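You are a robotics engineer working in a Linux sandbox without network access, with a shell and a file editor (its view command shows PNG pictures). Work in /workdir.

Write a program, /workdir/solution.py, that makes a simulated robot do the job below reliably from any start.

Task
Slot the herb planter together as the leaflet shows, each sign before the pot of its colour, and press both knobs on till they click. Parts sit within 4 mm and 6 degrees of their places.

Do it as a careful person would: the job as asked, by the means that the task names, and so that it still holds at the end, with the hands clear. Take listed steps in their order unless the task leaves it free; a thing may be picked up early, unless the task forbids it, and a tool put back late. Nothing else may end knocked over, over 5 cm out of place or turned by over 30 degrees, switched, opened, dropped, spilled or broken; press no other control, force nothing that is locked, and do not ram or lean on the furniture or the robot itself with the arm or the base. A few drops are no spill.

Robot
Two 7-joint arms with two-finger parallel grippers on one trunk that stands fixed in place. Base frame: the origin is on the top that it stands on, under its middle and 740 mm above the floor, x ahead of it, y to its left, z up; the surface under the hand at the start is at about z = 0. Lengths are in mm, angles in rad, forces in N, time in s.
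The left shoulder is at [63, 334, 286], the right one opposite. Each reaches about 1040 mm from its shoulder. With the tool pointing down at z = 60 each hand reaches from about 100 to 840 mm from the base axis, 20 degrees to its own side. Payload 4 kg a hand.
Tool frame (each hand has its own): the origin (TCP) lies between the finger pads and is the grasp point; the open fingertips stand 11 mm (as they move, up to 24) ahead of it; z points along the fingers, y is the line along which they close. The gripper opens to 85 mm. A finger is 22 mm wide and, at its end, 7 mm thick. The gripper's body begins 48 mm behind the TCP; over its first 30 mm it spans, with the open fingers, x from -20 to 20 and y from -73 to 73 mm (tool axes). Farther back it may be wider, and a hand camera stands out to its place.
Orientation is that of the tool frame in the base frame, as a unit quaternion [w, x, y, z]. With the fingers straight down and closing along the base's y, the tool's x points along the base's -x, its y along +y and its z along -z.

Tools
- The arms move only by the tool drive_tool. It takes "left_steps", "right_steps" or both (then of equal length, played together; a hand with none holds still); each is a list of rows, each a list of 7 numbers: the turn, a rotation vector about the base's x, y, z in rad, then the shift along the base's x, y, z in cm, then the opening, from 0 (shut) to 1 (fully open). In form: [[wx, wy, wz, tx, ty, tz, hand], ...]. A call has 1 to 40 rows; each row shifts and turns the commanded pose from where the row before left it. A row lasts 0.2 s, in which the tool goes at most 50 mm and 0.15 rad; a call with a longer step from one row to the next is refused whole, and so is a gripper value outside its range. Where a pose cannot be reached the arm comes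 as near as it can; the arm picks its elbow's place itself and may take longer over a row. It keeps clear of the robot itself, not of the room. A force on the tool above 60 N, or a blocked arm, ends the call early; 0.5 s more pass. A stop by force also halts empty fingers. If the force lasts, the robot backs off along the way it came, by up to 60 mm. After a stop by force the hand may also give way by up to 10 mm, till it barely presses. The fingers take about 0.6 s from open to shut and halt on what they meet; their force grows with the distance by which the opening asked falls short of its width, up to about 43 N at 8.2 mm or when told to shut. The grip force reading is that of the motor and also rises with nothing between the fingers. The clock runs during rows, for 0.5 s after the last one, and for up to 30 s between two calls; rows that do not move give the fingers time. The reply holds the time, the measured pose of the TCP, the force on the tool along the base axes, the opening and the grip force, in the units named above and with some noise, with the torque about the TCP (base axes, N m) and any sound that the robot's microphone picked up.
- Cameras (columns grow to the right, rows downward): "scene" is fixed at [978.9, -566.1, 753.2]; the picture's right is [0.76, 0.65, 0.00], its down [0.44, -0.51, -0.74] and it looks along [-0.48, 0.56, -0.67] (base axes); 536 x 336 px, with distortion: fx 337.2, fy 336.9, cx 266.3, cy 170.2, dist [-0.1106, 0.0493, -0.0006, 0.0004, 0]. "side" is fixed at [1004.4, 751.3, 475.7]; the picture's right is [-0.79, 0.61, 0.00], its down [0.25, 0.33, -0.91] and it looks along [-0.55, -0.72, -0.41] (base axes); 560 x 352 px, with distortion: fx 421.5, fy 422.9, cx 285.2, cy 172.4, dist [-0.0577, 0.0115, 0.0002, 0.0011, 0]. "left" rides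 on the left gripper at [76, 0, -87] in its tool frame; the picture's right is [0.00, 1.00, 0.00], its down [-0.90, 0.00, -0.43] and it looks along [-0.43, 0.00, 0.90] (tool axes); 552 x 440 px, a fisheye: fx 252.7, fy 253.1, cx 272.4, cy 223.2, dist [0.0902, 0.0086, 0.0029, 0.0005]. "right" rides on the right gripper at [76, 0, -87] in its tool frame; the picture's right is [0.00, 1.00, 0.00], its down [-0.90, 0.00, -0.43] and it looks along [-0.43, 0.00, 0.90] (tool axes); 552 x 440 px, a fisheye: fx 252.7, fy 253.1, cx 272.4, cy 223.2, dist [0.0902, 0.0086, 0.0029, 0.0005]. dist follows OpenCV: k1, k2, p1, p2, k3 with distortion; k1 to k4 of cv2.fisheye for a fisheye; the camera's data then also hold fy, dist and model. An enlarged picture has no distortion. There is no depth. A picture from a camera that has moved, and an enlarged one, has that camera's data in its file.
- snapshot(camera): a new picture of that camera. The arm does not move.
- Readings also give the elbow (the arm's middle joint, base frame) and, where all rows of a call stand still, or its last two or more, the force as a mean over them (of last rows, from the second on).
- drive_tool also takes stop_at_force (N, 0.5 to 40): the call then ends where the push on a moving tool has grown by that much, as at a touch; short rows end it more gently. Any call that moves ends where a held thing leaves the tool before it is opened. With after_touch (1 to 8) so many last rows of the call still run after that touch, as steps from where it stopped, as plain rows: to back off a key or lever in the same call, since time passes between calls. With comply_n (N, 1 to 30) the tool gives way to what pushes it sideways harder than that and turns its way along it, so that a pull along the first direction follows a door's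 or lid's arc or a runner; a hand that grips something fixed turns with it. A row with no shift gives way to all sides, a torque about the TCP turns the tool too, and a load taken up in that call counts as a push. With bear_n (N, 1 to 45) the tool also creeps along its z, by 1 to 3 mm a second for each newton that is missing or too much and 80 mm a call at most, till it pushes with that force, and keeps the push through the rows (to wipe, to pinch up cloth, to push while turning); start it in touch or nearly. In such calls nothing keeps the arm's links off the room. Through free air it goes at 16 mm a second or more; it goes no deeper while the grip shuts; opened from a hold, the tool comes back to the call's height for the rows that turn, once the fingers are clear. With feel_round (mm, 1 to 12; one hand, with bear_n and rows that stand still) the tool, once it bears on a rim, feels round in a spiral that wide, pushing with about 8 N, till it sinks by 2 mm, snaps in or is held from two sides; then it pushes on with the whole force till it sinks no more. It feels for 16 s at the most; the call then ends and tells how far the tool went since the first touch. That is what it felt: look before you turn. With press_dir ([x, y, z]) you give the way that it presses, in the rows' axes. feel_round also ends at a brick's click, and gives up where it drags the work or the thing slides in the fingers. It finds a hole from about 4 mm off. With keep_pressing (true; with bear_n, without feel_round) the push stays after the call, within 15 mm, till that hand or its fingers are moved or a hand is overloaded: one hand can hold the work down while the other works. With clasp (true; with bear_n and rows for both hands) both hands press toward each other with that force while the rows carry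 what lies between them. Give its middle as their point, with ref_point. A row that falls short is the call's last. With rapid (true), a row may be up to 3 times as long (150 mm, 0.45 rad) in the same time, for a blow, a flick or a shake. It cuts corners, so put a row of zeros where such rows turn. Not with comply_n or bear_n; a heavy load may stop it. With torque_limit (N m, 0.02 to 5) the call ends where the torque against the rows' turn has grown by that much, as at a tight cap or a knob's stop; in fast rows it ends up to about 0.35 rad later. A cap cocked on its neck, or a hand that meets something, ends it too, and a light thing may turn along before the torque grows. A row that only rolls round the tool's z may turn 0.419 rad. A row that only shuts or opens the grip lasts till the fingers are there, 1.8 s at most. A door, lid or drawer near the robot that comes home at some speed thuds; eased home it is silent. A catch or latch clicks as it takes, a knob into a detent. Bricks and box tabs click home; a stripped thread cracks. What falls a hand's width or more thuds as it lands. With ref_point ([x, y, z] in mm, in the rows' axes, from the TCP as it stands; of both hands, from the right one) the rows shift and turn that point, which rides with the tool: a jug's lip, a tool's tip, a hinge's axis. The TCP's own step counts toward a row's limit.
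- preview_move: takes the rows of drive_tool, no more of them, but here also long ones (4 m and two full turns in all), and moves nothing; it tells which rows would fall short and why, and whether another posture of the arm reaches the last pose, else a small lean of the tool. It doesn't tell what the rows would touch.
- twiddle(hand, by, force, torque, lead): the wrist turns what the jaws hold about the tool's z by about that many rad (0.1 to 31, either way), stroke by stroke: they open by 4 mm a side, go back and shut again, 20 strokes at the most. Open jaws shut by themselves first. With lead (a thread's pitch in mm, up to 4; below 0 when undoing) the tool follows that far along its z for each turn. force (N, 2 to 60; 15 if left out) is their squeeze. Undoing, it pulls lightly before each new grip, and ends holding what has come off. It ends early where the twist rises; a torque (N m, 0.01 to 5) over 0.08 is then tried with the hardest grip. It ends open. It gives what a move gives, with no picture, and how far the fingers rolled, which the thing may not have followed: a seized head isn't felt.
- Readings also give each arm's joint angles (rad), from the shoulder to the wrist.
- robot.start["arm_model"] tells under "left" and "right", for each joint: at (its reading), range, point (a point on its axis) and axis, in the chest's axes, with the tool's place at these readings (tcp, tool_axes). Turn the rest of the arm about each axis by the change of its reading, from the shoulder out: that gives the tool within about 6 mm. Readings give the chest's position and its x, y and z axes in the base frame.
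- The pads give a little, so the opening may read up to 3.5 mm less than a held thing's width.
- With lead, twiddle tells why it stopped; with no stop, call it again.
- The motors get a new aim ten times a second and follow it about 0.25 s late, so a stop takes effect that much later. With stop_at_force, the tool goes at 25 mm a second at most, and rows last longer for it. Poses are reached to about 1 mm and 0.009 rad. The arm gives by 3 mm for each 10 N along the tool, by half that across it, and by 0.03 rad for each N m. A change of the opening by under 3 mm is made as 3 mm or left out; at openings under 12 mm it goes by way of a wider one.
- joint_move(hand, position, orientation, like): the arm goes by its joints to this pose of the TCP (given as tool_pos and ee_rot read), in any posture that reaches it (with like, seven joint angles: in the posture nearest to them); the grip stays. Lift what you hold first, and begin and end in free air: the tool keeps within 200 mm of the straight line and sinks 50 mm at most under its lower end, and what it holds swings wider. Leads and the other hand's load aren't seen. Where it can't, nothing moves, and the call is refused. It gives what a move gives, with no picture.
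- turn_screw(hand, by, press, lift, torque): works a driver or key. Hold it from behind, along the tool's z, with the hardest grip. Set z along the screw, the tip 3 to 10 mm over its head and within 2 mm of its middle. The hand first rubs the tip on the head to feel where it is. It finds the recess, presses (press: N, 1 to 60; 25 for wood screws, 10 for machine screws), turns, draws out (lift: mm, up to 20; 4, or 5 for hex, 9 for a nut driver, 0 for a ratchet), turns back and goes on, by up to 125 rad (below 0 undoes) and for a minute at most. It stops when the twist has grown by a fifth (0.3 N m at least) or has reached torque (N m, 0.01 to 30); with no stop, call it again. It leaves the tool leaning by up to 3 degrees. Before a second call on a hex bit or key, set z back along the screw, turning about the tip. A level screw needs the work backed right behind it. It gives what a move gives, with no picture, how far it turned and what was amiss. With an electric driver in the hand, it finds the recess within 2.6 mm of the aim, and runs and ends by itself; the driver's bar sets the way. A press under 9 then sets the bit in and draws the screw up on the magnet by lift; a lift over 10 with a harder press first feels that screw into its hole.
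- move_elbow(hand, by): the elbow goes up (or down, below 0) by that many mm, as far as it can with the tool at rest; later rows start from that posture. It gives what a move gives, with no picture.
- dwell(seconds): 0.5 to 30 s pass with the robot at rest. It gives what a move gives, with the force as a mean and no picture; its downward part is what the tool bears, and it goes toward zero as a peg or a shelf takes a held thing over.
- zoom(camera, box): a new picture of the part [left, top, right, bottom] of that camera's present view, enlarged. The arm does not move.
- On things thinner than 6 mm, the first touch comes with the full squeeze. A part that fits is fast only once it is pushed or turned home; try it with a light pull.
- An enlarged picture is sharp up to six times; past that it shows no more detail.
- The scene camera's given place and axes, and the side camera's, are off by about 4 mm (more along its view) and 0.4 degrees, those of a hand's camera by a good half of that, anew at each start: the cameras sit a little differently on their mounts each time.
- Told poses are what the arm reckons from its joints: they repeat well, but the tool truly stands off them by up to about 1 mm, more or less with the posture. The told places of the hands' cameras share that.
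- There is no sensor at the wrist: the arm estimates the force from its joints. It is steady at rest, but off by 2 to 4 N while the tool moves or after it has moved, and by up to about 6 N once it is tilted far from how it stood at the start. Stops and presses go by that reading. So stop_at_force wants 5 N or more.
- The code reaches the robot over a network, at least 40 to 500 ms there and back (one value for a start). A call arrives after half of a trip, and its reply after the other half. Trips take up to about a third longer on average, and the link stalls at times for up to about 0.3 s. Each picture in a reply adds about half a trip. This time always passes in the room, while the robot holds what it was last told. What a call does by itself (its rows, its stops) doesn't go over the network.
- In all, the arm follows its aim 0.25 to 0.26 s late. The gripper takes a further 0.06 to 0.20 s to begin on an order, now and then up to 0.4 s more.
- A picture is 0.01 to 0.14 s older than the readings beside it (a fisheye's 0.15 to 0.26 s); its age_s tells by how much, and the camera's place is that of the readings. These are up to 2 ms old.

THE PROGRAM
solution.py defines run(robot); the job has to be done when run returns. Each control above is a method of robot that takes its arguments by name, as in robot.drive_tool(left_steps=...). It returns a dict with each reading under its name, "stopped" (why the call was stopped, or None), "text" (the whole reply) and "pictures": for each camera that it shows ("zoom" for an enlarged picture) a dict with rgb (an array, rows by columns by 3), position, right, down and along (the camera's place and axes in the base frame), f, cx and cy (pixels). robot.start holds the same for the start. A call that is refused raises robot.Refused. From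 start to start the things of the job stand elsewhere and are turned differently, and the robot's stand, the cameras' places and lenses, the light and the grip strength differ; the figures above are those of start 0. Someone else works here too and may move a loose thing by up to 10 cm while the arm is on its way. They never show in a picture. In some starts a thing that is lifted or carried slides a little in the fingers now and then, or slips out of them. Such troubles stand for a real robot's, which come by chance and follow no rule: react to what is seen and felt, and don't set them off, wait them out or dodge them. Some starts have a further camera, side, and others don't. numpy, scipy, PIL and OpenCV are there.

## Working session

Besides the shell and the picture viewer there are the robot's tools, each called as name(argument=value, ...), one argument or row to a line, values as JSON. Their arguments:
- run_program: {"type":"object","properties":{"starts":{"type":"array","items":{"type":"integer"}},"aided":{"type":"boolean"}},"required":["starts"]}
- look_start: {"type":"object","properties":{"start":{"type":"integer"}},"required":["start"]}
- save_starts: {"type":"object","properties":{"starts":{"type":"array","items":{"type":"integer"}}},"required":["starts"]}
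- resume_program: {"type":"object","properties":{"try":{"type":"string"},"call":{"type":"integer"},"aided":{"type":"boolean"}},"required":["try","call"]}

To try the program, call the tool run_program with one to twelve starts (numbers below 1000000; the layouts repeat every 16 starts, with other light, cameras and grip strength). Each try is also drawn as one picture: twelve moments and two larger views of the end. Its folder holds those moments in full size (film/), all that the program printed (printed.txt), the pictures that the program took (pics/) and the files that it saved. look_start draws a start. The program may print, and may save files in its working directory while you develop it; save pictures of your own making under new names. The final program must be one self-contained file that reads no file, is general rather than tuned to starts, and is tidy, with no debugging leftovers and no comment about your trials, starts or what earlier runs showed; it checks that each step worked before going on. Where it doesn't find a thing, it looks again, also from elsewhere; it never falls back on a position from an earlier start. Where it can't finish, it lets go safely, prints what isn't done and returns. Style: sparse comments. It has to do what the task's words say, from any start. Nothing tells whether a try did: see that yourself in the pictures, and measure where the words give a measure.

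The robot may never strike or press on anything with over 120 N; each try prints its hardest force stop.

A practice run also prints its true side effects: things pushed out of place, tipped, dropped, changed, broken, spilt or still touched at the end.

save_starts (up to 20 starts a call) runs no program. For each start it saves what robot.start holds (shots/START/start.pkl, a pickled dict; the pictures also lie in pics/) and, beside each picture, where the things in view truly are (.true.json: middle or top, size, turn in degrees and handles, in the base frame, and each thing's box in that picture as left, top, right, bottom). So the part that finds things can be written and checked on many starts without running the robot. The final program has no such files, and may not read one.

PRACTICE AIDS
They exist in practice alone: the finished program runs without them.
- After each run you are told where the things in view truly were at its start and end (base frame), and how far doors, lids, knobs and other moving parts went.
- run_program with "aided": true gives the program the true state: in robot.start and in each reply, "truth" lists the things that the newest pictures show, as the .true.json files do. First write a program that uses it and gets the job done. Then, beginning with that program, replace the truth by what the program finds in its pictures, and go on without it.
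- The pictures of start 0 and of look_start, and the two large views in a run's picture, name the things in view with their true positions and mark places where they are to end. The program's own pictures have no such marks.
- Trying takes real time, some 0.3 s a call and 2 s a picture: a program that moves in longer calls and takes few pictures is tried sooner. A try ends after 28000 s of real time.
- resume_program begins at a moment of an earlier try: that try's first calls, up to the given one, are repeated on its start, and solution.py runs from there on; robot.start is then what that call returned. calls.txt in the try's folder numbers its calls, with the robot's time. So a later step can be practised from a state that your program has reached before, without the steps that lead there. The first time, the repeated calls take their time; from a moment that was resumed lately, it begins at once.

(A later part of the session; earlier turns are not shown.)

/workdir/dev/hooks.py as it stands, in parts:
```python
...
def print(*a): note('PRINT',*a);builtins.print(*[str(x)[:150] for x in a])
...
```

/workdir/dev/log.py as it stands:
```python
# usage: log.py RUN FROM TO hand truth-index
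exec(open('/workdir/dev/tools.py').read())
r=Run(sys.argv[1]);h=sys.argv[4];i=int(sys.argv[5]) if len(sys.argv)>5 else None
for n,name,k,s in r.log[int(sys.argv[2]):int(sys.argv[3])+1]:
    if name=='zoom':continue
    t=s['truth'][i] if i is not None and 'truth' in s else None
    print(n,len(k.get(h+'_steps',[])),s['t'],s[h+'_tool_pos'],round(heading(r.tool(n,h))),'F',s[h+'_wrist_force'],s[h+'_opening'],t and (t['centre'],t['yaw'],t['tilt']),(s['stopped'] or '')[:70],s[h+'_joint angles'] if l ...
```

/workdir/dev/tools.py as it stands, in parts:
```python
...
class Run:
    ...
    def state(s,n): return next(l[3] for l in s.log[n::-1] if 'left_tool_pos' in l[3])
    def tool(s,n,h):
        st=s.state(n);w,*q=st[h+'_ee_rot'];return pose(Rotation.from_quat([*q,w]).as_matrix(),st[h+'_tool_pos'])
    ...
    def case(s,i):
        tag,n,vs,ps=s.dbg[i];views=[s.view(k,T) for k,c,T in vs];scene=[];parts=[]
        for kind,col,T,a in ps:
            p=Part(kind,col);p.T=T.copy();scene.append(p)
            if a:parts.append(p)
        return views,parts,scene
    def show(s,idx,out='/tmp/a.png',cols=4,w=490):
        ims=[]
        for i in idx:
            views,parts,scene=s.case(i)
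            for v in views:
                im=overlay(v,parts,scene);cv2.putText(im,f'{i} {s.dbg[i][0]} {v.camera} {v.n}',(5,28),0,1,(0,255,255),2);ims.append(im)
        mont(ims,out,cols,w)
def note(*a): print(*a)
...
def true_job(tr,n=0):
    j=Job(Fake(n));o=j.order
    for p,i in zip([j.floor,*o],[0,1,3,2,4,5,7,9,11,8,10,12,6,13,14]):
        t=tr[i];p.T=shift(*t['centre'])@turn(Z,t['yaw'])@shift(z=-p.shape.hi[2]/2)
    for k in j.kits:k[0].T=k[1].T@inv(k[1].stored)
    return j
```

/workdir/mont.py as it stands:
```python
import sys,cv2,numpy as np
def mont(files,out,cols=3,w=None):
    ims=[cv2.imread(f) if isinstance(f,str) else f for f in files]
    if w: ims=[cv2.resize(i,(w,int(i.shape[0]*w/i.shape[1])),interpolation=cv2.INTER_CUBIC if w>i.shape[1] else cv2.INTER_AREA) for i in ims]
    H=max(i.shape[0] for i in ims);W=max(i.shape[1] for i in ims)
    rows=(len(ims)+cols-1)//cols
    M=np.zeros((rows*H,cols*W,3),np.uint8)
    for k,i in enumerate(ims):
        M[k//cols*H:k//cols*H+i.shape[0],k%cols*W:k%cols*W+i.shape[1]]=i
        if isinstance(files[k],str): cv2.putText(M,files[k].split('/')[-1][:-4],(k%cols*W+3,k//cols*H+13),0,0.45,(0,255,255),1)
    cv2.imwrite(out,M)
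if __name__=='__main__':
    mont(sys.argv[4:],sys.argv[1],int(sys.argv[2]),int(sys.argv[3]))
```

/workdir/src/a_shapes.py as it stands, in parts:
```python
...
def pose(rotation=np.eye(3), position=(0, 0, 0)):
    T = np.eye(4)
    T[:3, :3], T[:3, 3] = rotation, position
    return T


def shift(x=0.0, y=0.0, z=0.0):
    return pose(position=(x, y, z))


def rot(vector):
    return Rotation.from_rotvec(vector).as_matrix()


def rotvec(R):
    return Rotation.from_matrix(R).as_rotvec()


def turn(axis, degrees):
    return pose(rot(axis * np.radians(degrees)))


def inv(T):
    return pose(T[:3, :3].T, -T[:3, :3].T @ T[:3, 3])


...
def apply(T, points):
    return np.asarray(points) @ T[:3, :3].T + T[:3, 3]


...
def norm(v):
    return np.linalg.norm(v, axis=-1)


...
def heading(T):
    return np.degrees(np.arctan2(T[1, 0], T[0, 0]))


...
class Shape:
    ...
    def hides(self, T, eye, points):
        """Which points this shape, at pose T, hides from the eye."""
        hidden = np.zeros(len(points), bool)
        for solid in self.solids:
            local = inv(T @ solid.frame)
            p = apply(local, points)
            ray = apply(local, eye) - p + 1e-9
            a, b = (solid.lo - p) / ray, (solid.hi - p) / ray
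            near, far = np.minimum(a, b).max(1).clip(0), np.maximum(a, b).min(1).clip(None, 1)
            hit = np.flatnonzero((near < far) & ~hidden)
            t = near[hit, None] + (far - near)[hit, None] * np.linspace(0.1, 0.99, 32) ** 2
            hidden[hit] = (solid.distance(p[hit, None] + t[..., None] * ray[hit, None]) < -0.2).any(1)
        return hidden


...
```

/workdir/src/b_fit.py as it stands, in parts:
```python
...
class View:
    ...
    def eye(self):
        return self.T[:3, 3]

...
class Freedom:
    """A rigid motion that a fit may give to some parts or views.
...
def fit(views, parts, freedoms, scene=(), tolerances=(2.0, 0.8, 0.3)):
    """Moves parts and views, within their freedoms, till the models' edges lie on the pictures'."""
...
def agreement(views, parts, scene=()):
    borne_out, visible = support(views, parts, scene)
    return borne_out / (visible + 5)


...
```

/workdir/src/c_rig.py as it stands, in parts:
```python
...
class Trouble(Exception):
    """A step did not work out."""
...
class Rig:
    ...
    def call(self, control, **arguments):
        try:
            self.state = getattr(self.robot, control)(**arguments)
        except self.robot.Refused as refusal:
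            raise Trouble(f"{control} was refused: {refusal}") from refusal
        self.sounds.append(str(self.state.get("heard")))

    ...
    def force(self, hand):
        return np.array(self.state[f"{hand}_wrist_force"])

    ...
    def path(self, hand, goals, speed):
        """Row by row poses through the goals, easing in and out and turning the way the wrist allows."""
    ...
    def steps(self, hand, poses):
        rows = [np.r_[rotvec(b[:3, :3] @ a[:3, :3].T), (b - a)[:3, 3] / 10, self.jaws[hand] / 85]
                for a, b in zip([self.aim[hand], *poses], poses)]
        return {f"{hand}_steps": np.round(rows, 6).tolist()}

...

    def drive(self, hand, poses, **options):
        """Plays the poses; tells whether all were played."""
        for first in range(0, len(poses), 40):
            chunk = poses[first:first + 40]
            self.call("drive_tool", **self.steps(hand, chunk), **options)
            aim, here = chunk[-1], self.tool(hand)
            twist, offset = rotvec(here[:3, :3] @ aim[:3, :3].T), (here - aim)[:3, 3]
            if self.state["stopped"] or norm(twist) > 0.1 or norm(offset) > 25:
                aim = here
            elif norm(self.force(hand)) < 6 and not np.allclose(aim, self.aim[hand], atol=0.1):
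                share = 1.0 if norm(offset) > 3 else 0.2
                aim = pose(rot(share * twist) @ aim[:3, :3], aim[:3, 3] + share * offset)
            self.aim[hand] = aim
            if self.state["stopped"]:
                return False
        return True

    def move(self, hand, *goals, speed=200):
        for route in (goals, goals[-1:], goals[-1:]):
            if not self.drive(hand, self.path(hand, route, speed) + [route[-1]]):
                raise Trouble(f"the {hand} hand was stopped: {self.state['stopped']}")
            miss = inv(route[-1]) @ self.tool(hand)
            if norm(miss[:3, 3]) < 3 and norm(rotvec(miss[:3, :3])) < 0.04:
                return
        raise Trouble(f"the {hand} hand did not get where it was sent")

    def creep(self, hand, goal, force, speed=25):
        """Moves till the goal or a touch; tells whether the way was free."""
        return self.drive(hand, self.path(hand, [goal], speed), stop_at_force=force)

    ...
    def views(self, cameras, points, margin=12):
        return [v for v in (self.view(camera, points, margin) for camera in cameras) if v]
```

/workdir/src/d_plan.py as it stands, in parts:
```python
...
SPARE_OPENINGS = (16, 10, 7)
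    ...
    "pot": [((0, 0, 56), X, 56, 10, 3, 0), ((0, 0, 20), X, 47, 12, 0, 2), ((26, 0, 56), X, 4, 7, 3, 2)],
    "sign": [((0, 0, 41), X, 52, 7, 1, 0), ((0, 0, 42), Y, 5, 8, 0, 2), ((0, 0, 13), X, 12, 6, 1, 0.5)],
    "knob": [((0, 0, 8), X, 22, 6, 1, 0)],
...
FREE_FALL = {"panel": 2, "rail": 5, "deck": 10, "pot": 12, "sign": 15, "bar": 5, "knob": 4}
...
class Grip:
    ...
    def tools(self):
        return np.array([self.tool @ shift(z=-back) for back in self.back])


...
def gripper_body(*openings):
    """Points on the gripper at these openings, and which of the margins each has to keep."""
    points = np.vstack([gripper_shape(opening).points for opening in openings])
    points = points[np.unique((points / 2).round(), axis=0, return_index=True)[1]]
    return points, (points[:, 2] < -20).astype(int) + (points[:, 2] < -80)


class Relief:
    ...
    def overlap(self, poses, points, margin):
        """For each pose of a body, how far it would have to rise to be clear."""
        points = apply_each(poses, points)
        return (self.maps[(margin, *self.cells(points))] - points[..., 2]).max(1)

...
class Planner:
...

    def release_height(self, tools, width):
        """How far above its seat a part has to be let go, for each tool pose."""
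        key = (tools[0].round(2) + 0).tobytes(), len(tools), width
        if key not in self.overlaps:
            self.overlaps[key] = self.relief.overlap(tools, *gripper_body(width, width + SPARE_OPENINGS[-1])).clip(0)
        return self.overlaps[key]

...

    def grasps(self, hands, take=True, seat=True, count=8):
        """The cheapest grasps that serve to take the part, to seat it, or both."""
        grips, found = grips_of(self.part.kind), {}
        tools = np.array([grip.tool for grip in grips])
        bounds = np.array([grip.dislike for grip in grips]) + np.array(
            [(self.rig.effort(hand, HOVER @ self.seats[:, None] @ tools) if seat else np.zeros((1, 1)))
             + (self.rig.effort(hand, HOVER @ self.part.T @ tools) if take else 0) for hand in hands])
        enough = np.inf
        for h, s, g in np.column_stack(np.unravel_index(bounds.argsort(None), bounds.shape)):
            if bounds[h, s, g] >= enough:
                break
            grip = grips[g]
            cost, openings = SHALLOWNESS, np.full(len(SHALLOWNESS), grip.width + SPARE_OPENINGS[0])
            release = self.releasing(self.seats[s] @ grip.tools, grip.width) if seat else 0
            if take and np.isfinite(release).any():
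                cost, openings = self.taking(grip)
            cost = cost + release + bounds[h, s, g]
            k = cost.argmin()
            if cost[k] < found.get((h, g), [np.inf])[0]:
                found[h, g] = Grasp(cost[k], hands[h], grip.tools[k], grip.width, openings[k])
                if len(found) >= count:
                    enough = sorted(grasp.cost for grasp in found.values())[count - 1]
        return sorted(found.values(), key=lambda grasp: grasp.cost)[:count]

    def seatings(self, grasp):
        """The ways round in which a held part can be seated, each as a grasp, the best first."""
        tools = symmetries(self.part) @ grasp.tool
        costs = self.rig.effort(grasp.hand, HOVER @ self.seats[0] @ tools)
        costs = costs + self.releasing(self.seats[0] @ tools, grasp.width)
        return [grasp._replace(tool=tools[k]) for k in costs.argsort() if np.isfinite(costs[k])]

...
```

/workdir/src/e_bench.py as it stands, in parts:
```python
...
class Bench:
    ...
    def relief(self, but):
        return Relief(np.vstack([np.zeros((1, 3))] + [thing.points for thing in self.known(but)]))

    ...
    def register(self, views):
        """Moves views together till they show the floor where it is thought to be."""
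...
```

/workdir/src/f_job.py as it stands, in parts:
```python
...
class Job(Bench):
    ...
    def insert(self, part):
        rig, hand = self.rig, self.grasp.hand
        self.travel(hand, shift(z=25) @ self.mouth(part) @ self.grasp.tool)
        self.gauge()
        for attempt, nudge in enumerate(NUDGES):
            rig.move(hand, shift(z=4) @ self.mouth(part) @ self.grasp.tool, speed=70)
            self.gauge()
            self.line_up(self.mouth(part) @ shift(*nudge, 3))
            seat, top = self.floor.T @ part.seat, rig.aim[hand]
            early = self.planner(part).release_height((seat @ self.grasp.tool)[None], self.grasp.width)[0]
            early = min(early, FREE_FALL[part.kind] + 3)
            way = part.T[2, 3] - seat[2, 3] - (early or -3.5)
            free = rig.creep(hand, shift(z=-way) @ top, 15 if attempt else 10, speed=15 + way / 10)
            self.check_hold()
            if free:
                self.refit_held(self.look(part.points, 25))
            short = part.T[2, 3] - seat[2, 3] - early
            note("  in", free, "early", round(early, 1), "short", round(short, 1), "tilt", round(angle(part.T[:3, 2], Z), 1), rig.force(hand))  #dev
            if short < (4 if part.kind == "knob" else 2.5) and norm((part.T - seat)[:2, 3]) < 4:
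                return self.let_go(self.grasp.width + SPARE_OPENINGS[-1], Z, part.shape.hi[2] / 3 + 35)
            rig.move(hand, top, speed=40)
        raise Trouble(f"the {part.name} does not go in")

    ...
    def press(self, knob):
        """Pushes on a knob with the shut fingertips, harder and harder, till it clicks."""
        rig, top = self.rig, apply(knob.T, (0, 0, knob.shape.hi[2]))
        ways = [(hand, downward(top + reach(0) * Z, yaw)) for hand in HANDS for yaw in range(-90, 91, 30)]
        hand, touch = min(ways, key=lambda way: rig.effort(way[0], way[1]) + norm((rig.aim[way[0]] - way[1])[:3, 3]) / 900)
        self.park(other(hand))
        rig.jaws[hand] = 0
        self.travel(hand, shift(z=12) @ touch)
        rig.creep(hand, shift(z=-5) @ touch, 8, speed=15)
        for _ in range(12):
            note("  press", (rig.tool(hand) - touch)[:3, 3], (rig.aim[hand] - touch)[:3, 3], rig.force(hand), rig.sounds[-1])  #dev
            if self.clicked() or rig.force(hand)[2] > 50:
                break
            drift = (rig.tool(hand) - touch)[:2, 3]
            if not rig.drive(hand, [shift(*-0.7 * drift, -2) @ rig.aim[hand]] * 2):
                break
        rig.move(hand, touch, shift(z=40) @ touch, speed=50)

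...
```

```bash
cd /workdir && head -24 runs/012_start8/out.txt | cut -c1-200; echo; grep -v choose runs/012_start7/out.txt | cut -c1-190 | head -120
```

```text
7     choose floor [0.7  0.44 0.23]
7   [0] group floor 0.7  cpu 1
10     choose floor [0.92 0.39 0.52]
13     choose floor [0.8  0.46 0.48]
16     choose floor [0.93 0.55 0.52]
21     choose floor [0.91 0.86 0.56]
24     choose floor [0.77 0.48 0.47]
27     choose floor [0.91 0.85 0.53]
30     choose floor [0.67 0.64 0.64]
31     choose floor [0.79 0.76 0.76]
31   [1] calib [0.25 0.57 0.27 0.51 0.31 0.69 0.93 0.87 0.77 0.75 0.86 0.95 0.67 0.79] err [ 0.78 -3.08  0.  ] yaw 0.3 tilt 0.0/0 cpu 4
31 PRINT survey: the cameras disagree about the floor
34     choose floor [0.7  0.44 0.24]
34   [2] group floor 0.7  cpu 4
37     choose floor [0.92 0.53 0.39]
40     choose floor [0.8  0.77 0.46]
43     choose floor [0.94 0.91 0.55]
48     choose floor [0.91 0.87 0.56]
51     choose floor [0.77 0.48 0.74]
54     choose floor [0.91 0.53 0.56]
57     choose floor [0.67 0.64 0.64]
58     choose floor [0.79 0.75]
58   [3] calib [0.28 0.64 0.23 0.52 0.32 0.69 0.93 0.87 0.77 0.74 0.85 0.94 0.67 0.79] err [ 0.35 -2.65  0.  ] yaw 0.3 tilt 0.0/0 cpu 8
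58 PRINT survey: the cameras disagree about the floor

7   [0] group floor 0.69  cpu 1
31   [1] calib [0.95 0.88 0.77 0.8  0.89 0.97 0.92 0.89 0.81 0.78 0.89 0.96 0.77 0.83] err [0.95 1.56 0.  ] yaw -0.0 tilt 0.0/0 cpu 4
33   [2] group pot board 0.75  cpu 9
35   [3] group rail board 0.7  cpu 13
47   [4] sharpen [0.78 0.67 0.72 0.73 0.76 0.71 0.71 0.7  0.7  0.83 0.75 0.72] err [ 0.21  1.79 -0.5 ] yaw -0.5 tilt 0.0/0 cpu 15
51   [5] leaflet 0.77  cpu 16
54   [6] loose knob 0.57 err [ 1.02  0.35 -2.4 ] yaw 0.0 tilt 178.7/0 cpu 18
57   [7] confirm knob 0.38 err [ 1.02  0.35 -2.4 ] yaw 0.0 tilt 178.7/0 cpu 18
60   [8] loose knob 0.71 err [ 1.05  0.34 -1.06] yaw 0.0 tilt 0.7/0 cpu 19
63   [9] confirm knob 0.78 err [ 1.05  0.57 -1.25] yaw 0.0 tilt 1.1/0 cpu 20
66   [10] loose knob 0.34 err [ 1.62  1.61 -1.32] yaw 0.0 tilt 117.7/0 cpu 21
69   [11] confirm knob 0.37 err [ 1.62  1.61 -1.32] yaw 0.0 tilt 117.7/0 cpu 21
72   [12] loose knob 0.22 err [-0.37  3.64 -3.79] yaw 0.0 tilt 105.6/0 cpu 22
76   [13] loose knob 0.13 err [  27.98 -209.48   54.4 ] yaw 0.0 tilt 100.4/0 cpu 24
80   [14] loose knob 0.23 err [-277.74   74.09   -4.09] yaw 0.0 tilt 159.9/0 cpu 25
84   [15] loose knob 0.13 err [ -54.95 -251.61   49.83] yaw 0.0 tilt 164.0/0 cpu 26
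88   [16] loose knob 0.12 err [ -15.24 -481.45   -5.9 ] yaw 0.0 tilt 101.2/0 cpu 28
92   [17] loose knob 0.3 err [-269.48 -385.46  115.39] yaw 0.0 tilt 160.7/0 cpu 29
96   [18] confirm knob 0.18 err [-269.48 -385.46  115.39] yaw 0.0 tilt 160.7/0 cpu 29
100   [19] loose knob 0.09 err [ -20.57 -548.51   -3.86] yaw 0.0 tilt 32.6/0 cpu 31
104   [20] loose knob 0.32 err [-265.26 -556.27  111.31] yaw 0.0 tilt 58.0/0 cpu 32
108   [21] confirm knob 0.18 err [-265.26 -556.27  111.31] yaw 0.0 tilt 58.0/0 cpu 33
111   [22] loose knob 0.18 err [  -25.27 -1018.5      0.84] yaw 0.0 tilt 99.5/0 cpu 34
115   [23] loose knob 0.25 err [-152.67 -878.2     4.81] yaw 0.0 tilt 90.5/0 cpu 35
118   [24] confirm knob 0.29 err [-152.67 -878.2     4.81] yaw 0.0 tilt 90.5/0 cpu 35
126   [25] loose knob 0.32 err [4.1  1.34 1.39] yaw 0.0 tilt 97.1/0 cpu 37
129   [26] confirm knob 0.46 err [3.3  1.05 1.1 ] yaw 0.0 tilt 90.0/0 cpu 37
129 == panel 103.9
132   grasp left 0.83 6 22 tip [  0.    -1.45 107.7 ] z [ 0.   -0.14 -0.99] yaw 1.0
136   [27] confirm panel 0.81 err [ 0.6   0.61 -0.37] yaw 0.0 tilt 0.1/0 cpu 38
139   grip 6.0 [-0.4  1.4  1.2]
143   [28] held panel 0.8 err [ 0.25 -0.28 -0.36] yaw 0.4 tilt 0.1/0 cpu 39
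150   [29] held panel 0.81 err [ 0.86  0.14 -0.71] yaw 0.0 tilt 0.1/0 cpu 40
150   [30] gauge panel [0.72 0.64 0.83 0.74 0.78 0.88] err [ 0.78  0.2  -0.86] yaw -0.0 tilt 0.1/0 cpu 40
156   [31] held panel 0.78 err [1.21 0.39 0.5 ] yaw 0.0 tilt 0.1/0 cpu 41
156   [32] gauge panel [0.72 0.68 0.81 0.64 0.81 0.85] err [1.03 0.37 0.38] yaw -0.0 tilt 0.1/0 cpu 42
158   lined up 2 [0.35 0.35]
163   [33] held panel 0.81 err [ 1.11 -0.04  0.26] yaw 0.1 tilt 0.0/0 cpu 42
163   in True early 0.0 short 0.3 tilt 0.0 [-2.6  1.3  6. ]
173   [34] seated panel [ 0.84 -0.2   0.13  0.18 -0.12  0.02 -0.07] err [0.65 0.17 0.27] yaw 0.0 tilt 0.1/0 cpu 44
173 == panel 147.2
174   grasp left 0.0 6 22 tip [ 0.  0. 92.] z [ 0.  0. -1.] yaw 1.0
178   [35] confirm panel 0.86 err [ 0.86  0.41 -0.1 ] yaw 0.1 tilt 0.0/0 cpu 44
181   grip 6.0 [-1.2  1.2  1.3]
185   [36] held panel 0.82 err [ 1.02 -0.2  -0.39] yaw 0.0 tilt 0.1/0 cpu 45
192   [37] held panel 0.75 err [1.15 0.12 0.26] yaw -0.1 tilt 0.2/0 cpu 46
192   [38] gauge panel [0.74 0.71 0.88 0.92 0.66 0.68] err [ 0.33 -0.04 -0.09] yaw -0.1 tilt 0.2/0 cpu 46
198   [39] held panel 0.71 err [1.53 0.6  1.08] yaw 0.4 tilt 0.1/0 cpu 47
198   [40] gauge panel [0.73 0.66 0.86 0.88 0.61 0.65] err [1.04 0.48 0.79] yaw 0.4 tilt 0.1/0 cpu 48
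199   lined up 1 [0.54 0.47]
204   [41] held panel 0.76 err [1.6  0.58 0.4 ] yaw 0.4 tilt 0.1/0 cpu 48
204   in True early 0.0 short 0.0 tilt 0.1 [-2.2  2.3  6.4]
214   [42] seated panel [ 0.79 -0.75 -0.54  0.39 -0.15  0.05  0.22] err [1.26 0.62 0.39] yaw 0.3 tilt 0.1/0 cpu 49
214 == rail 185.9
217   grasp right 0.16 6 22 tip [0. 0. 9.] z [ 0.  0. -1.] yaw -83.0
222   [43] confirm rail 0.73 err [1.93 1.56 0.52] yaw -0.5 tilt 0.6/0 cpu 50
225   grip 6.0 [-0.2  0.3  0.3]
230   [44] held rail 0.83 err [1.27 2.13 0.57] yaw -0.4 tilt 1.0/1 cpu 51
238   [45] held rail 0.83 err [1.29 1.32 0.41] yaw -0.3 tilt 0.8/1 cpu 52
238   [46] gauge rail [0.71 0.71 0.32 0.83 0.9  0.75 0.79] err [1.22 2.32 0.63] yaw -0.3 tilt 0.6/1 cpu 53
245   [47] held rail 0.82 err [1.83 1.32 0.2 ] yaw 0.2 tilt 0.2/0 cpu 54
245   [48] gauge rail [0.7  0.72 0.55 0.85 0.85 0.69 0.85] err [1.8  2.04 0.5 ] yaw 0.2 tilt 0.4/0 cpu 55
251   lined up 5 [0.49 0.69]
256   [49] held rail 0.71 err [ 1.59  1.06 -0.01] yaw 0.2 tilt 0.6/0 cpu 55
256   in True early 0.0 short -0.5 tilt 0.6 [-1.  -1.5  6.5]
266   [50] seated rail [ 0.8   0.04  0.46 -0.07  0.23 -0.06  0.02] err [1.45 1.72 0.11] yaw 0.2 tilt 0.3/0 cpu 57
266 == rail 235.6
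267   grasp right 0.16 6 22 tip [0. 0. 9.] z [ 0.  0. -1.] yaw -83.0
272   [51] confirm rail 0.84 err [1.33 1.76 0.56] yaw -0.5 tilt 0.7/0 cpu 58
273   grasp right 0.18 6 22 tip [0. 0. 9.] z [ 0.  0. -1.] yaw -83.0
278   [52] confirm rail 0.84 err [1.3  1.93 0.57] yaw -0.5 tilt 0.7/0 cpu 58
281   grip 6.0 [ 0.5 -0.6  0.2]
286   [53] held rail 0.91 err [1.05 1.62 0.2 ] yaw 0.4 tilt 1.3/1 cpu 59
294   [54] held rail 0.76 err [1.2  0.57 0.46] yaw 0.0 tilt 0.6/0 cpu 60
294   [55] gauge rail [0.7  0.68 0.29 0.81 0.77 0.68 0.8 ] err [1.03 1.82 0.33] yaw 0.0 tilt 0.5/0 cpu 61
301   [56] held rail 0.82 err [1.07 0.75 0.49] yaw 0.0 tilt 0.4/0 cpu 62
301   [57] gauge rail [0.71 0.73 0.49 0.86 0.84 0.78 0.8 ] err [0.93 1.72 0.41] yaw 0.0 tilt 0.3/0 cpu 63
306   lined up 5 [0.38 0.37]
311   [58] held rail 0.77 err [ 1.71  1.29 -0.33] yaw 0.1 tilt 0.4/0 cpu 64
311   in True early 0.0 short -0.3 tilt 0.4 [-1.6 -2.   6.8]
321   [59] seated rail [ 0.79 -0.36  0.07  0.17  0.04 -0.03 -0.08] err [ 0.55  2.42 -0.45] yaw -0.0 tilt 0.1/0 cpu 65
321 == deck 286.2
322   grasp right 0.0 19 35 tip [-34.   6.  -9.] z [ 0.  0. -1.] yaw 7.0
327   [60] confirm deck 0.73 err [2.16 1.81 0.03] yaw -0.5 tilt 0.0/0 cpu 66
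330   grip 18.8 [ 0.6 -0.5  1.2]
335   [61] held deck 0.79 err [ 2.03  1.45 -0.03] yaw -0.4 tilt 0.0/0 cpu 67
340 == deck 317.3
341   grasp right 0.04 19 35 tip [-34.    6.   -8.3] z [ 0.  0. -1.] yaw 30.0
346   [62] confirm deck 0.65 err [ 1.85  2.13 -0.23] yaw 0.0 tilt 1.4/1 cpu 68
347   grasp right 0.33 19 35 tip [-34.    6.   -2.7] z [ 0.  0. -1.] yaw 30.0
352   [63] confirm deck 0.68 err [ 1.68  2.27 -0.26] yaw -0.0 tilt 1.4/1 cpu 69
355   grip 18.8 [0.7 0.5 0.6]
360   [64] held deck 0.81 err [2.12 2.13 0.18] yaw -0.1 tilt 1.5/2 cpu 70
368   [65] held deck 0.75 err [ 1.    2.61 -0.05] yaw 0.1 tilt 0.2/0 cpu 71
368   [66] gauge deck [0.65 0.65 0.81 0.87 0.81 0.71 0.81] err [ 1.    2.65 -0.03] yaw 0.1 tilt 0.2/0 cpu 72
375   [67] held deck 0.75 err [1.41 1.93 0.05] yaw 0.1 tilt 0.2/0 cpu 73
375   [68] gauge deck [0.63 0.66 0.84 0.88 0.81 0.65 0.84] err [1.41 1.95 0.06] yaw 0.1 tilt 0.2/0 cpu 74
381   lined up 5 [0.47 0.6 ]
386   [69] held deck 0.73 err [1.79 2.31 0.31] yaw 0.1 tilt 0.5/0 cpu 75
386   in True early 7.9 short -0.0 tilt 0.5 [-0.4  0.  -0.5]
396   [70] seated deck [ 0.72  0.28  0.51  0.05 -0.1  -0.05  0.09] err [ 1.62  2.25 -0.29] yaw 0.2 tilt 0.0/0 cpu 76
396 == green pot 360.0
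399   grasp left 0.06 56 72 tip [ 0.  0. 46.] z [ 0.  0. -1.] yaw -14.0
404   [71] confirm green pot 0.64 err [1.15 0.17 0.36] yaw 0.0 tilt 0.3/0 cpu 77
407   grip 56.0 [-0.4  0.8  1.6]
412   [72] held green pot 0.72 err [ 0.38  0.67 -0.13] yaw 0.0 tilt 0.5/0 cpu 78
419   [73] held green pot 0.65 err [ 0.3   0.44 -0.22] yaw 0.0 tilt 0.4/1 cpu 79
419   [74] gauge green pot [0.74 0.7  0.69 0.53 0.59 0.64] err [0.28 0.3  0.05] yaw 0.0 tilt 0.3/1 cpu 80
425   [75] held green pot 0.55 err [ 0.36 -0.04  0.16] yaw 0.0 tilt 0.2/0 cpu 81
425   [76] gauge green pot [0.75 0.7  0.69 0.54 0.58 0.61] err [ 0.47 -0.05  0.42] yaw 0.0 tilt 0.4/0 cpu 82
425   lined up 0 [0.31]
430   [77] held green pot 0.6 err [0.31 0.68 0.01] yaw 0.0 tilt 0.3/0 cpu 83
430   in True early 1.6 short -0.4 tilt 0.3 [0.3 1.6 1. ]
440   [78] seated green pot [ 0.75 -0.01  0.57  0.35  0.37  0.02  0.  ] err [ 1.16 -0.29  0.02] yaw 0.0 tilt 0.4/0 cpu 84
440 == orange pot 404.8
441   grasp left 0.06 56 72 tip [ 0.  0. 46.] z [ 0.  0. -1.] yaw 1.0
446   [79] confirm orange pot 0.75 err [0.26 0.1  0.24] yaw 0.0 tilt 0.4/0 cpu 85
449   grip 56.0 [-0.9  1.2  1.3]
453   [80] held orange pot 0.69 err [ 0.06  0.27 -0.37] yaw 0.0 tilt 0.6/0 cpu 86
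460   [81] held orange pot 0.67 err [ 0.53  0.09 -0.14] yaw 0.0 tilt 0.2/0 cpu 87
```

```bash
cd /workdir && grep -v choose runs/012_start7/out.txt | cut -c1-170 | awk '$1>520' | grep -v "held\|lined" | head -75; grep -n "preview\|elbow" runs/012_start*/out.txt | cut -c1-250 | head; python3 dev/log.py 12.7 330 341 right 5
```

```text
526   [94] seated purple pot [ 0.76 -0.69  1.18  0.53  0.05 -0.14  0.  ] err [0.57 0.21 0.24] yaw 0.0 tilt 0.1/0 cpu 100
526 == green sign 488.1
527   grasp left 2.61 5 21 tip [ 0.  0. 34.] z [ 0.  0. -1.] yaw -89.0
532   [95] confirm green sign 0.58 err [ 0.16  0.7  -0.36] yaw 0.1 tilt 0.2/0 cpu 101
535   grip 4.8 [-1.   0.2  1.9]
546   [98] gauge green sign [0.75 0.54 0.73 0.77 0.87 0.72] err [1.07 0.33 0.43] yaw -0.1 tilt 0.5/0 cpu 104
552   [100] gauge green sign [0.76 0.58 0.69 0.75 0.73 0.67] err [ 0.02  0.01 -0.22] yaw -0.1 tilt 0.3/0 cpu 106
558   in True early 10.7 short 0.2 tilt 0.6 [-2.   1.5  1.7]
568   [102] seated green sign [ 0.83  0.23  0.93  0.01 -0.14  0.03 -0.23] err [ 0.38 -0.18 -0.05] yaw -0.1 tilt 0.1/0 cpu 108
568 == orange sign 527.6
569   grasp left 0.23 52 68 tip [ 0.  0. 34.] z [ 0.  0. -1.] yaw 1.0
573   [103] confirm orange sign 0.64 err [ 0.82 -0.02 -0.1 ] yaw 0.1 tilt 0.1/0 cpu 109
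576   grip 52.0 [-0.9  1.5  0.8]
587   [106] gauge orange sign [0.75 0.84 0.84 0.73 0.57 0.65] err [ 0.09  0.06 -0.12] yaw 0.2 tilt 0.3/0 cpu 112
593   [108] gauge orange sign [0.75 0.77 0.73 0.71 0.54 0.62] err [ 0.58  0.43 -0.29] yaw 0.1 tilt 0.2/0 cpu 115
598   in True early 9.9 short 0.2 tilt 0.2 [-1.5  1.4  0.1]
608   [110] seated orange sign [ 0.83 -0.17  1.01  0.66 -0.02 -0.    0.07] err [0.8  0.23 0.32] yaw 0.1 tilt 0.0/0 cpu 117
608 == purple sign 564.9
609   grasp left 0.56 52 68 tip [ 0.    0.97 34.07] z [ 0.    0.14 -0.99] yaw 1.0
613   [111] confirm purple sign 0.51 err [ 0.2   0.19 -0.04] yaw 0.1 tilt 0.1/0 cpu 118
616   grip 52.0 [-1.3  1.9  0.3]
627   [114] gauge purple sign [0.74 0.81 0.81 0.7  0.65 0.47] err [ 0.73  0.65 -0.55] yaw -0.2 tilt 0.3/0 cpu 121
633   [116] gauge purple sign [0.73 0.74 0.77 0.73 0.61 0.51] err [ 0.97  0.77 -0.44] yaw -0.0 tilt 0.4/0 cpu 123
638   in True early 11.5 short 0.7 tilt 0.1 [-1.4  1.1  0.8]
648   [118] seated purple sign [ 0.75 -0.87  0.89  0.49  0.02  0.06  0.51] err [0.62 0.05 0.44] yaw -0.4 tilt 0.1/0 cpu 126
648 == bar 601.7
651   grasp right 0.16 26 42 tip [ 0.   0.  -6.5] z [ 0.  0. -1.] yaw -83.0
656   [119] confirm bar 0.79 err [ 1.81  1.29 -0.04] yaw -0.6 tilt 0.3/0 cpu 127
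657   grasp right 0.17 26 42 tip [ 0.   0.  -6.5] z [ 0.  0. -1.] yaw -83.0
662   [120] confirm bar 0.79 err [ 1.7   1.29 -0.08] yaw -0.6 tilt 0.4/0 cpu 128
665   grip 26.0 [ 0.9 -1.1  0.7]
678   [123] gauge bar [0.67 0.74 0.79 0.85 0.87 0.62 0.84] err [ 1.49  2.37 -0.04] yaw 0.0 tilt 0.6/0 cpu 132
685   [125] gauge bar [0.7  0.73 0.69 0.82 0.86 0.49 0.84] err [1.42 2.31 0.53] yaw 0.1 tilt 0.2/0 cpu 135
690   in True early 0.0 short 0.4 tilt 0.1 [-1.8 -0.7  5.2]
700   [127] seated bar [ 0.79 -0.25 -0.01  0.62  0.27  0.   -0.04] err [0.73 2.16 0.13] yaw 0.0 tilt 0.3/0 cpu 138
700 == knob 652.2
703   grasp left 0.61 22 38 tip [-0.49  0.49  3.05] z [-0.1   0.1  -0.99] yaw 17.0
707   [128] confirm knob 0.83 err [ 0.11 -0.03 -0.36] yaw 0.0 tilt 0.2/0 cpu 139
710   grip 22.0 [-0.1  1.1  2.1]
721   [131] gauge knob [0.74 0.76 0.79 0.6  0.39 0.45] err [ 0.84 -0.12 -0.85] yaw 0.0 tilt 0.2/0 cpu 142
727   [133] gauge knob [0.74 0.76 0.77 0.56 0.47 0.4 ] err [ 0.21  0.21 -0.09] yaw 0.0 tilt 0.3/0 cpu 145
735   in True early 0.0 short 1.7 tilt 1.2 [-2.5  0.9  7.7]
745   [135] seated knob [ 0.79  0.01 -0.02  1.27 -0.13 -1.    0.  ] err [ 0.94 -0.25 -0.42] yaw 0.0 tilt 1.0/0 cpu 147
749   press [0.45 0.6  0.88] [0.45 0.6  0.88] [ 0.3 -0.2  1. ] None
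750   press [0.25 0.1  0.58] [ 0.16  0.16 -0.78] [ 1.  -0.1  2.8] None
751   press [ 0.35 -0.3   0.58] [ 0.35 -0.3   0.58] [ 0.7 -0.2  5.7] None
752   press [0.25 0.6  0.48] [ 0.11 -0.09 -1.42] [-0.3 -0.7  8.3] None
753   press [0.35 0.5  0.38] [-0.07 -0.51 -3.42] [-0.4 -0.7 11. ] None
754   press [0.35 0.1  0.38] [-0.32 -0.86 -5.42] [ 0.1 -0.4 13.1] None
755   press [ 0.45 -0.2   0.28] [-0.56 -0.92 -7.42] [-0.8 -0.6 15.9] None
756   press [ 0.65 -0.2   0.18] [-0.88 -0.78 -9.42] [-1.6 -0.8 18.9] None
757   press [0.45 0.6  0.08] [ -1.34  -0.64 -11.42] [-1.6 -0.8 21.4] None
758   press [ 0.05  0.3  -0.82] [ -1.65  -1.06 -13.42] [-1.4 -0.8 22.5] snap
760 == knob 727.9
763   grasp left 0.19 22 38 tip [-1.55 -5.8   8.  ] z [-0.26 -0.97  0.  ] yaw 26.0
767   [136] confirm knob 0.37 err [3.3  1.05 1.1 ] yaw 0.0 tilt 90.0/0 cpu 149
767 PRINT knob: the knob is not where it was
767 == knob 735.6
775   [137] review 0.64 err [0.87 0.91 0.58] yaw 0.0 tilt 1.0/0 cpu 150
779   [138] review 0.62  cpu 150
783   [139] review 0.64  cpu 150
786   [140] confirm knob 0.35 err [3.3  1.05 1.1 ] yaw 0.0 tilt 90.0/0 cpu 151
789   [141] loose knob 0.5 err [ 1.48  1.34 -3.34] yaw 0.0 tilt 170.9/0 cpu 152
792   [142] confirm knob 0.64 err [ 1.72  0.61 -2.41] yaw 0.0 tilt 177.7/0 cpu 152
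793   grasp left 0.14 22 38 tip [-0.    0.   13.67] z [-0.  0.  1.] yaw 92.0
797   [143] confirm knob 0.61 err [ 0.62  0.41 -2.4 ] yaw 0.0 tilt 178.5/0 cpu 153
800   grip 22.0 [-0.4  1.7  1.1]
809 == knob 777.9
812   grasp right 1.26 22 38 tip [ 0.67 -0.    9.15] z [ 0.5  -0.    0.87] yaw 90.0
817   [145] confirm knob 0.62 err [ 0.36  2.42 -2.56] yaw 0.0 tilt 176.8/0 cpu 156
818   preview: right hand would fall short: row 4 (row 4: the arm would meet the other arm; short by 2.0 mm and 0.07 rad; another posture of the arm reaches the last pose
819   grasp right 1.23 22 38 tip [ 0.43 -0.25  8.87] z [ 0.43 -0.25  0.87] yaw 120.0
824   [146] confirm knob 0.67 err [ 0.28  2.64 -2.96] yaw 0.0 tilt 176.3/0 cpu 158
827   grip 22.0 [ 1.5 -0.8 -0.8]
835 == knob 810.3
runs/012_start7/out.txt:359:818   preview: right hand would fall short: row 4 (row 4: the arm would meet the other arm; short by 2.0 mm and 0.07 rad; another posture of the arm reaches the last pose)
runs/012_start7/out.txt:398:908   elbow left [ 158.67 -148.78  364.5 ] [130.67 -52.58 398.4 ] [0.  0.1 0.1]
330 2 301.1 [610.6, -317.7, 35.6] 8 F [0.6, -0.5, 1.2] 18.8 ([611.0, -284.0, 23.0], 98.0, 0)  
331 7 303.1 [610.6, -317.7, 70.4] 8 F [-1.2, -0.9, -2.1] 18.8 ([611.0, -283.0, 58.0], 98.0, 0)  Traceback (most recent call last):
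  File "/workdir/dev/log.py", line 7, in <module>
    print(n,len(k.get(h+'_steps',[])),s['t'],s[h+'_tool_pos'],round(heading(r.tool(n,h))),'F',s[h+'_wrist_force'],s[h+'_opening'],t and (t['centre'],t['yaw'],t['tilt']),(s['stopped'] or '')[:70],s[h+'_joint angles'] if len(sys.argv)>6 else '')
                                      ~^^^^^
KeyError: 't'
```

```bash
cd /workdir && sed -i "s/if name=='zoom':continue/if name in('zoom','preview_move'):continue/" dev/log.py && cat > /tmp/t3.py <<'EOF'
exec(open('/workdir/dev/tools.py').read())
for n in ('12.8','12.7'):
    r=Run(n);views,parts,scene=r.case(1);tr=r.log[0][3]['truth'];j=true_job(tr)
    j.floor.T=shift(*j.floor.T[:3,3])@turn(Z,heading(parts[0].T))
    for k in range(0,12,2):
        vs=views[k:k+2]
        for v in vs:v.T=v.told.copy()
        f=j.register(vs);print(vs[0].camera,'in cam',(inv(vs[0].told)@vs[0].T)[:3,3],'at floor',f.total[3:],np.degrees(f.total[:3]))
r=Run('12.8');r.show([1],cols=5,w=380)
EOF
python3 /tmp/t3.py | grep -v choose
```

```text
left in cam [ 1.17  0.28 -4.38] at floor [ 0.54 -2.16  4.04] [-0.04 -0.01  0.09]
left in cam [ 0.04  1.   -3.58] at floor [ 0.37 -0.7   3.72] [-0.04 -0.18  0.02]
left in cam [ 0.55  2.74 -2.31] at floor [ 2.07 -0.34  3.41] [-0.11 -0.12  0.03]
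right in cam [-1.27 -2.03  0.56] at floor [ 2.21  1.75 -1.55] [ 0.12 -0.15 -0.01]
right in cam [-2.9   0.53  1.69] at floor [ 3.37  1.14 -1.45] [-0.13 -0.15 -0.09]
right in cam [-0.46  2.33  2.53] at floor [ 3.39  0.21 -1.27] [-0.08 -0.05 -0.08]
left in cam [-0.93  0.57 -0.31] at floor [0.78 0.95 0.43] [ 0.01 -0.13  0.05]
left in cam [ 0.09  0.83 -0.75] at floor [ 0.12 -0.37  0.85] [-0.2  -0.    0.03]
left in cam [ 0.08 -0.07 -0.75] at floor [-1.07  0.04  0.49] [-0.05  0.18  0.02]
right in cam [-2.1   2.25  3.97] at floor [-4.01  2.75 -2.46] [ 0.06  0.12 -0.04]
right in cam [1.27 2.48 3.48] at floor [-1.83  3.62 -2.07] [-0.01  0.11 -0.12]
right in cam [ 1.7  -0.97  1.9 ] at floor [-0.71  1.71 -2.19] [ 0.05  0.07 -0.11]
```

View /tmp/a.png

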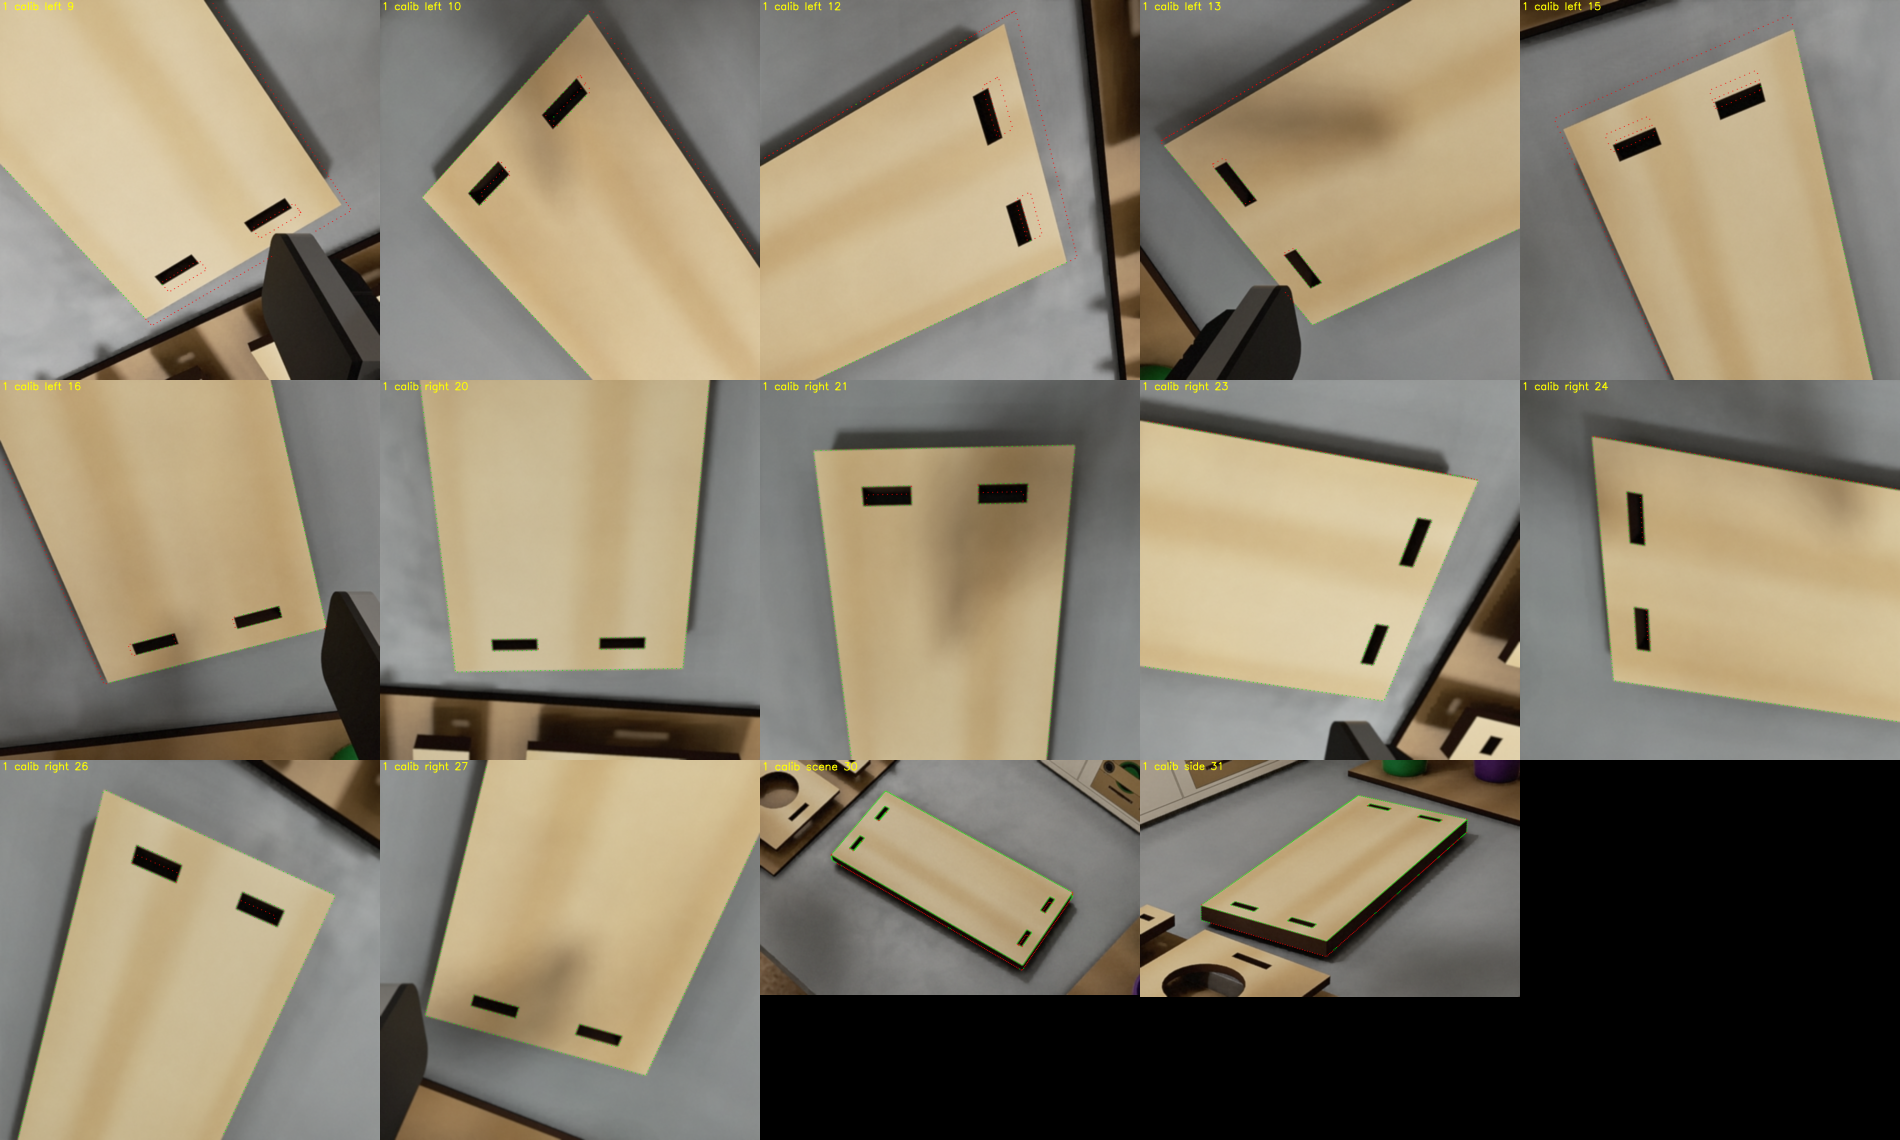

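```bash
cd /workdir && cat > /tmp/t3.py <<'EOF'
exec(open('/workdir/dev/tools.py').read())
r=Run('12.8');views,parts,scene=r.case(1);tr=r.log[0][3]['truth'];j=true_job(tr);floor=j.floor
j.floor.T=r.case(0)[2][0].T if 0 else shift(*j.floor.T[:3,3])@turn(Z,heading(parts[0].T))
fr=[]
for k in range(0,6,2):
    vs=views[k:k+2]
    for v in vs:v.T=v.told.copy()
    fr.append(j.register(vs))
vs=views[:6];ag=lambda:np.array([agreement([v],[floor]) for v in vs])
print(ag(),[f.total[3:] for f in fr]);m=Freedom(vs,.25,2.5);ff=Freedom([floor],2*Z,(6,6,0))
for t in(1,.5,.3):
    fit(vs,[floor],fr+[m,ff],(),(t,));print(ag(),[f.total[3:] for f in fr+[m,ff]])
EOF
python3 /tmp/t3.py | grep -v choose
```

```text
[0. 0. 0. 0. 0. 0.] [array([ 0.54, -2.16,  4.04]), array([ 0.37, -0.7 ,  3.72]), array([ 2.07, -0.34,  3.41])]
[0.11 0.19 0.13 0.1  0.29 0.24] [array([0., 0., 0.]), array([0., 0., 0.]), array([0., 0., 0.]), array([0., 0., 0.]), array([0., 0., 0.])]
[0. 0. 0. 0. 0. 0.] [array([-0.01,  0.08,  0.06]), array([-0.06, -0.11,  0.07]), array([ 0.08,  0.03, -0.12]), array([ 1.66,  1.48, -3.16]), array([-1.33,  1.39, -0.  ])]
[0.11 0.19 0.13 0.1  0.28 0.23] [array([0., 0., 0.]), array([0., 0., 0.]), array([0., 0., 0.]), array([0., 0., 0.]), array([0., 0., 0.])]
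```

```bash
cd /workdir && python3 - <<'EOF'
def sub(f,*pairs):
    s=open(f).read()
    for a,b in pairs:
        assert s.count(a)==1,(f,a,s.count(a))
        s=s.replace(a,b)
    open(f,'w').write(s)
open('dev/sub.py','w').write('''def sub(f,*pairs):
    f='/workdir/'+f;s=open(f).read()
    for a,b in pairs:
        assert s.count(a)==1,(f,a,s.count(a))
        s=s.replace(a,b)
    open(f,'w').write(s)
def between(f,a,b,new):
    f='/workdir/'+f;s=open(f).read();i=s.index(a);j=s.index(b,i+1);open(f,'w').write(s[:i]+new+s[j:])
''')
exec(open('dev/sub.py').read())
sub('src/a_shapes.py',("""            ray = apply(local, eye) - p + 1e-9
""","""            ray = 0.85 * (apply(local, eye) - p) + 1e-9
"""),('"""Which points this shape, at pose T, hides from the eye."""','"""Which points this shape, at pose T, hides from the eye. Rays end short of the camera\'s housing."""'))
between('src/c_rig.py','    def drive(','    def creep(','''    def drive(self, hand, poses, **options):
        """Plays the poses; tells whether all were played."""
        for first in range(0, len(poses), 40):
            chunk = poses[first:first + 40]
            self.call("drive_tool", **self.steps(hand, chunk), **options)
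            self.aim[hand] = self.tool(hand) if self.state["stopped"] else chunk[-1]
            if self.state["stopped"]:
                return False
        return True

    def move(self, hand, *goals, speed=200):
        """Moves through free air, and keeps the reckoned aim in step with where the hand arrives."""
        goal = goals[-1]
        for route in (goals, [goal], [goal]):
            if not self.drive(hand, self.path(hand, route, speed) + [goal]):
                raise Trouble(f"the {hand} hand was stopped: {self.state['stopped']}")
            here = self.tool(hand)
            twist, offset = rotvec(here[:3, :3] @ goal[:3, :3].T), (here - goal)[:3, 3]
            if norm(offset) < 3 and norm(twist) < 0.04:
                self.aim[hand] = pose(rot(0.2 * twist) @ goal[:3, :3], goal[:3, 3] + 0.2 * offset)
                return
            note("  missed", offset, twist, self.force(hand))  #dev
            self.aim[hand] = here
        raise Trouble(f"the {hand} hand did not get where it was sent")

''')
sub('src/d_plan.py',('''    "sign": [((0, 0, 41), X, 52, 7, 1, 0), ((0, 0, 42), Y, 5, 8, 0, 2), ((0, 0, 13), X, 12, 6, 1, 0.5)],''',
'''    "sign": [((0, y, 41), X, 52, 7, 1 + abs(y), abs(y) / 50) for y in (0, -5, 5)]
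            + [((0, 0, 42), Y, 5, 8, 0, 1.2), ((0, 0, 13), X, 12, 6, 1, 0.5)],'''),
('(points[:, 2] < -80)','(points[:, 2] < -100)'))
between('src/d_plan.py','    def release_height(','    def grasps(','''    def release_height(self, tools, width, tight=False):
        """How far above its seat a part has to be let go, for each tool pose."""
        key = (tools.round(2) + 0).tobytes(), width, tight
        if key not in self.overlaps:
            points, margins = gripper_body(width, width + SPARE_OPENINGS[-1])
            self.overlaps[key] = self.relief.overlap(tools, points, 0 if tight else margins).clip(0)
        return self.overlaps[key]

    def releasing(self, tools, width, tight=False):
        height = self.release_height(tools, width, tight) / FREE_FALL[self.part.kind]
        return np.where(height <= 1 + 0.2 * tight, 0.3 * height, np.inf)

''')
sub('src/d_plan.py',('''        costs = costs + self.releasing(self.seats[0] @ tools, grasp.width)
''','''        roomy, tight = (self.releasing(self.seats[0] @ tools, grasp.width, tight) for tight in (False, True))
        costs = costs + np.minimum(roomy, tight + 0.5)
'''))
sub('src/f_job.py',('''release_height((seat @ self.grasp.tool)[None], self.grasp.width)[0]''','''release_height((seat @ self.grasp.tool)[None], self.grasp.width, True)[0]'''),
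('''            if free:
                self.refit_held''','''            if free and rig.force(hand)[2] < 4:
                self.refit_held'''),
('''        rig.creep(hand, shift(z=-5) @ touch, 8, speed=15)
        for _ in range(12):''','''        rig.move(hand, shift(z=2) @ touch, speed=30)
        for _ in range(18):'''),
("shift(*-0.7 * drift, -2)","shift(*-0.7 * drift, -3)"))
EOF
cat > /tmp/t4.py <<'EOF'
exec(open('/workdir/dev/tools.py').read())
r=Run('12.7');r.show([9,11,26,143],cols=6,w=320)
EOF
python3 /tmp/t4.py
```

```text
(no output)
```

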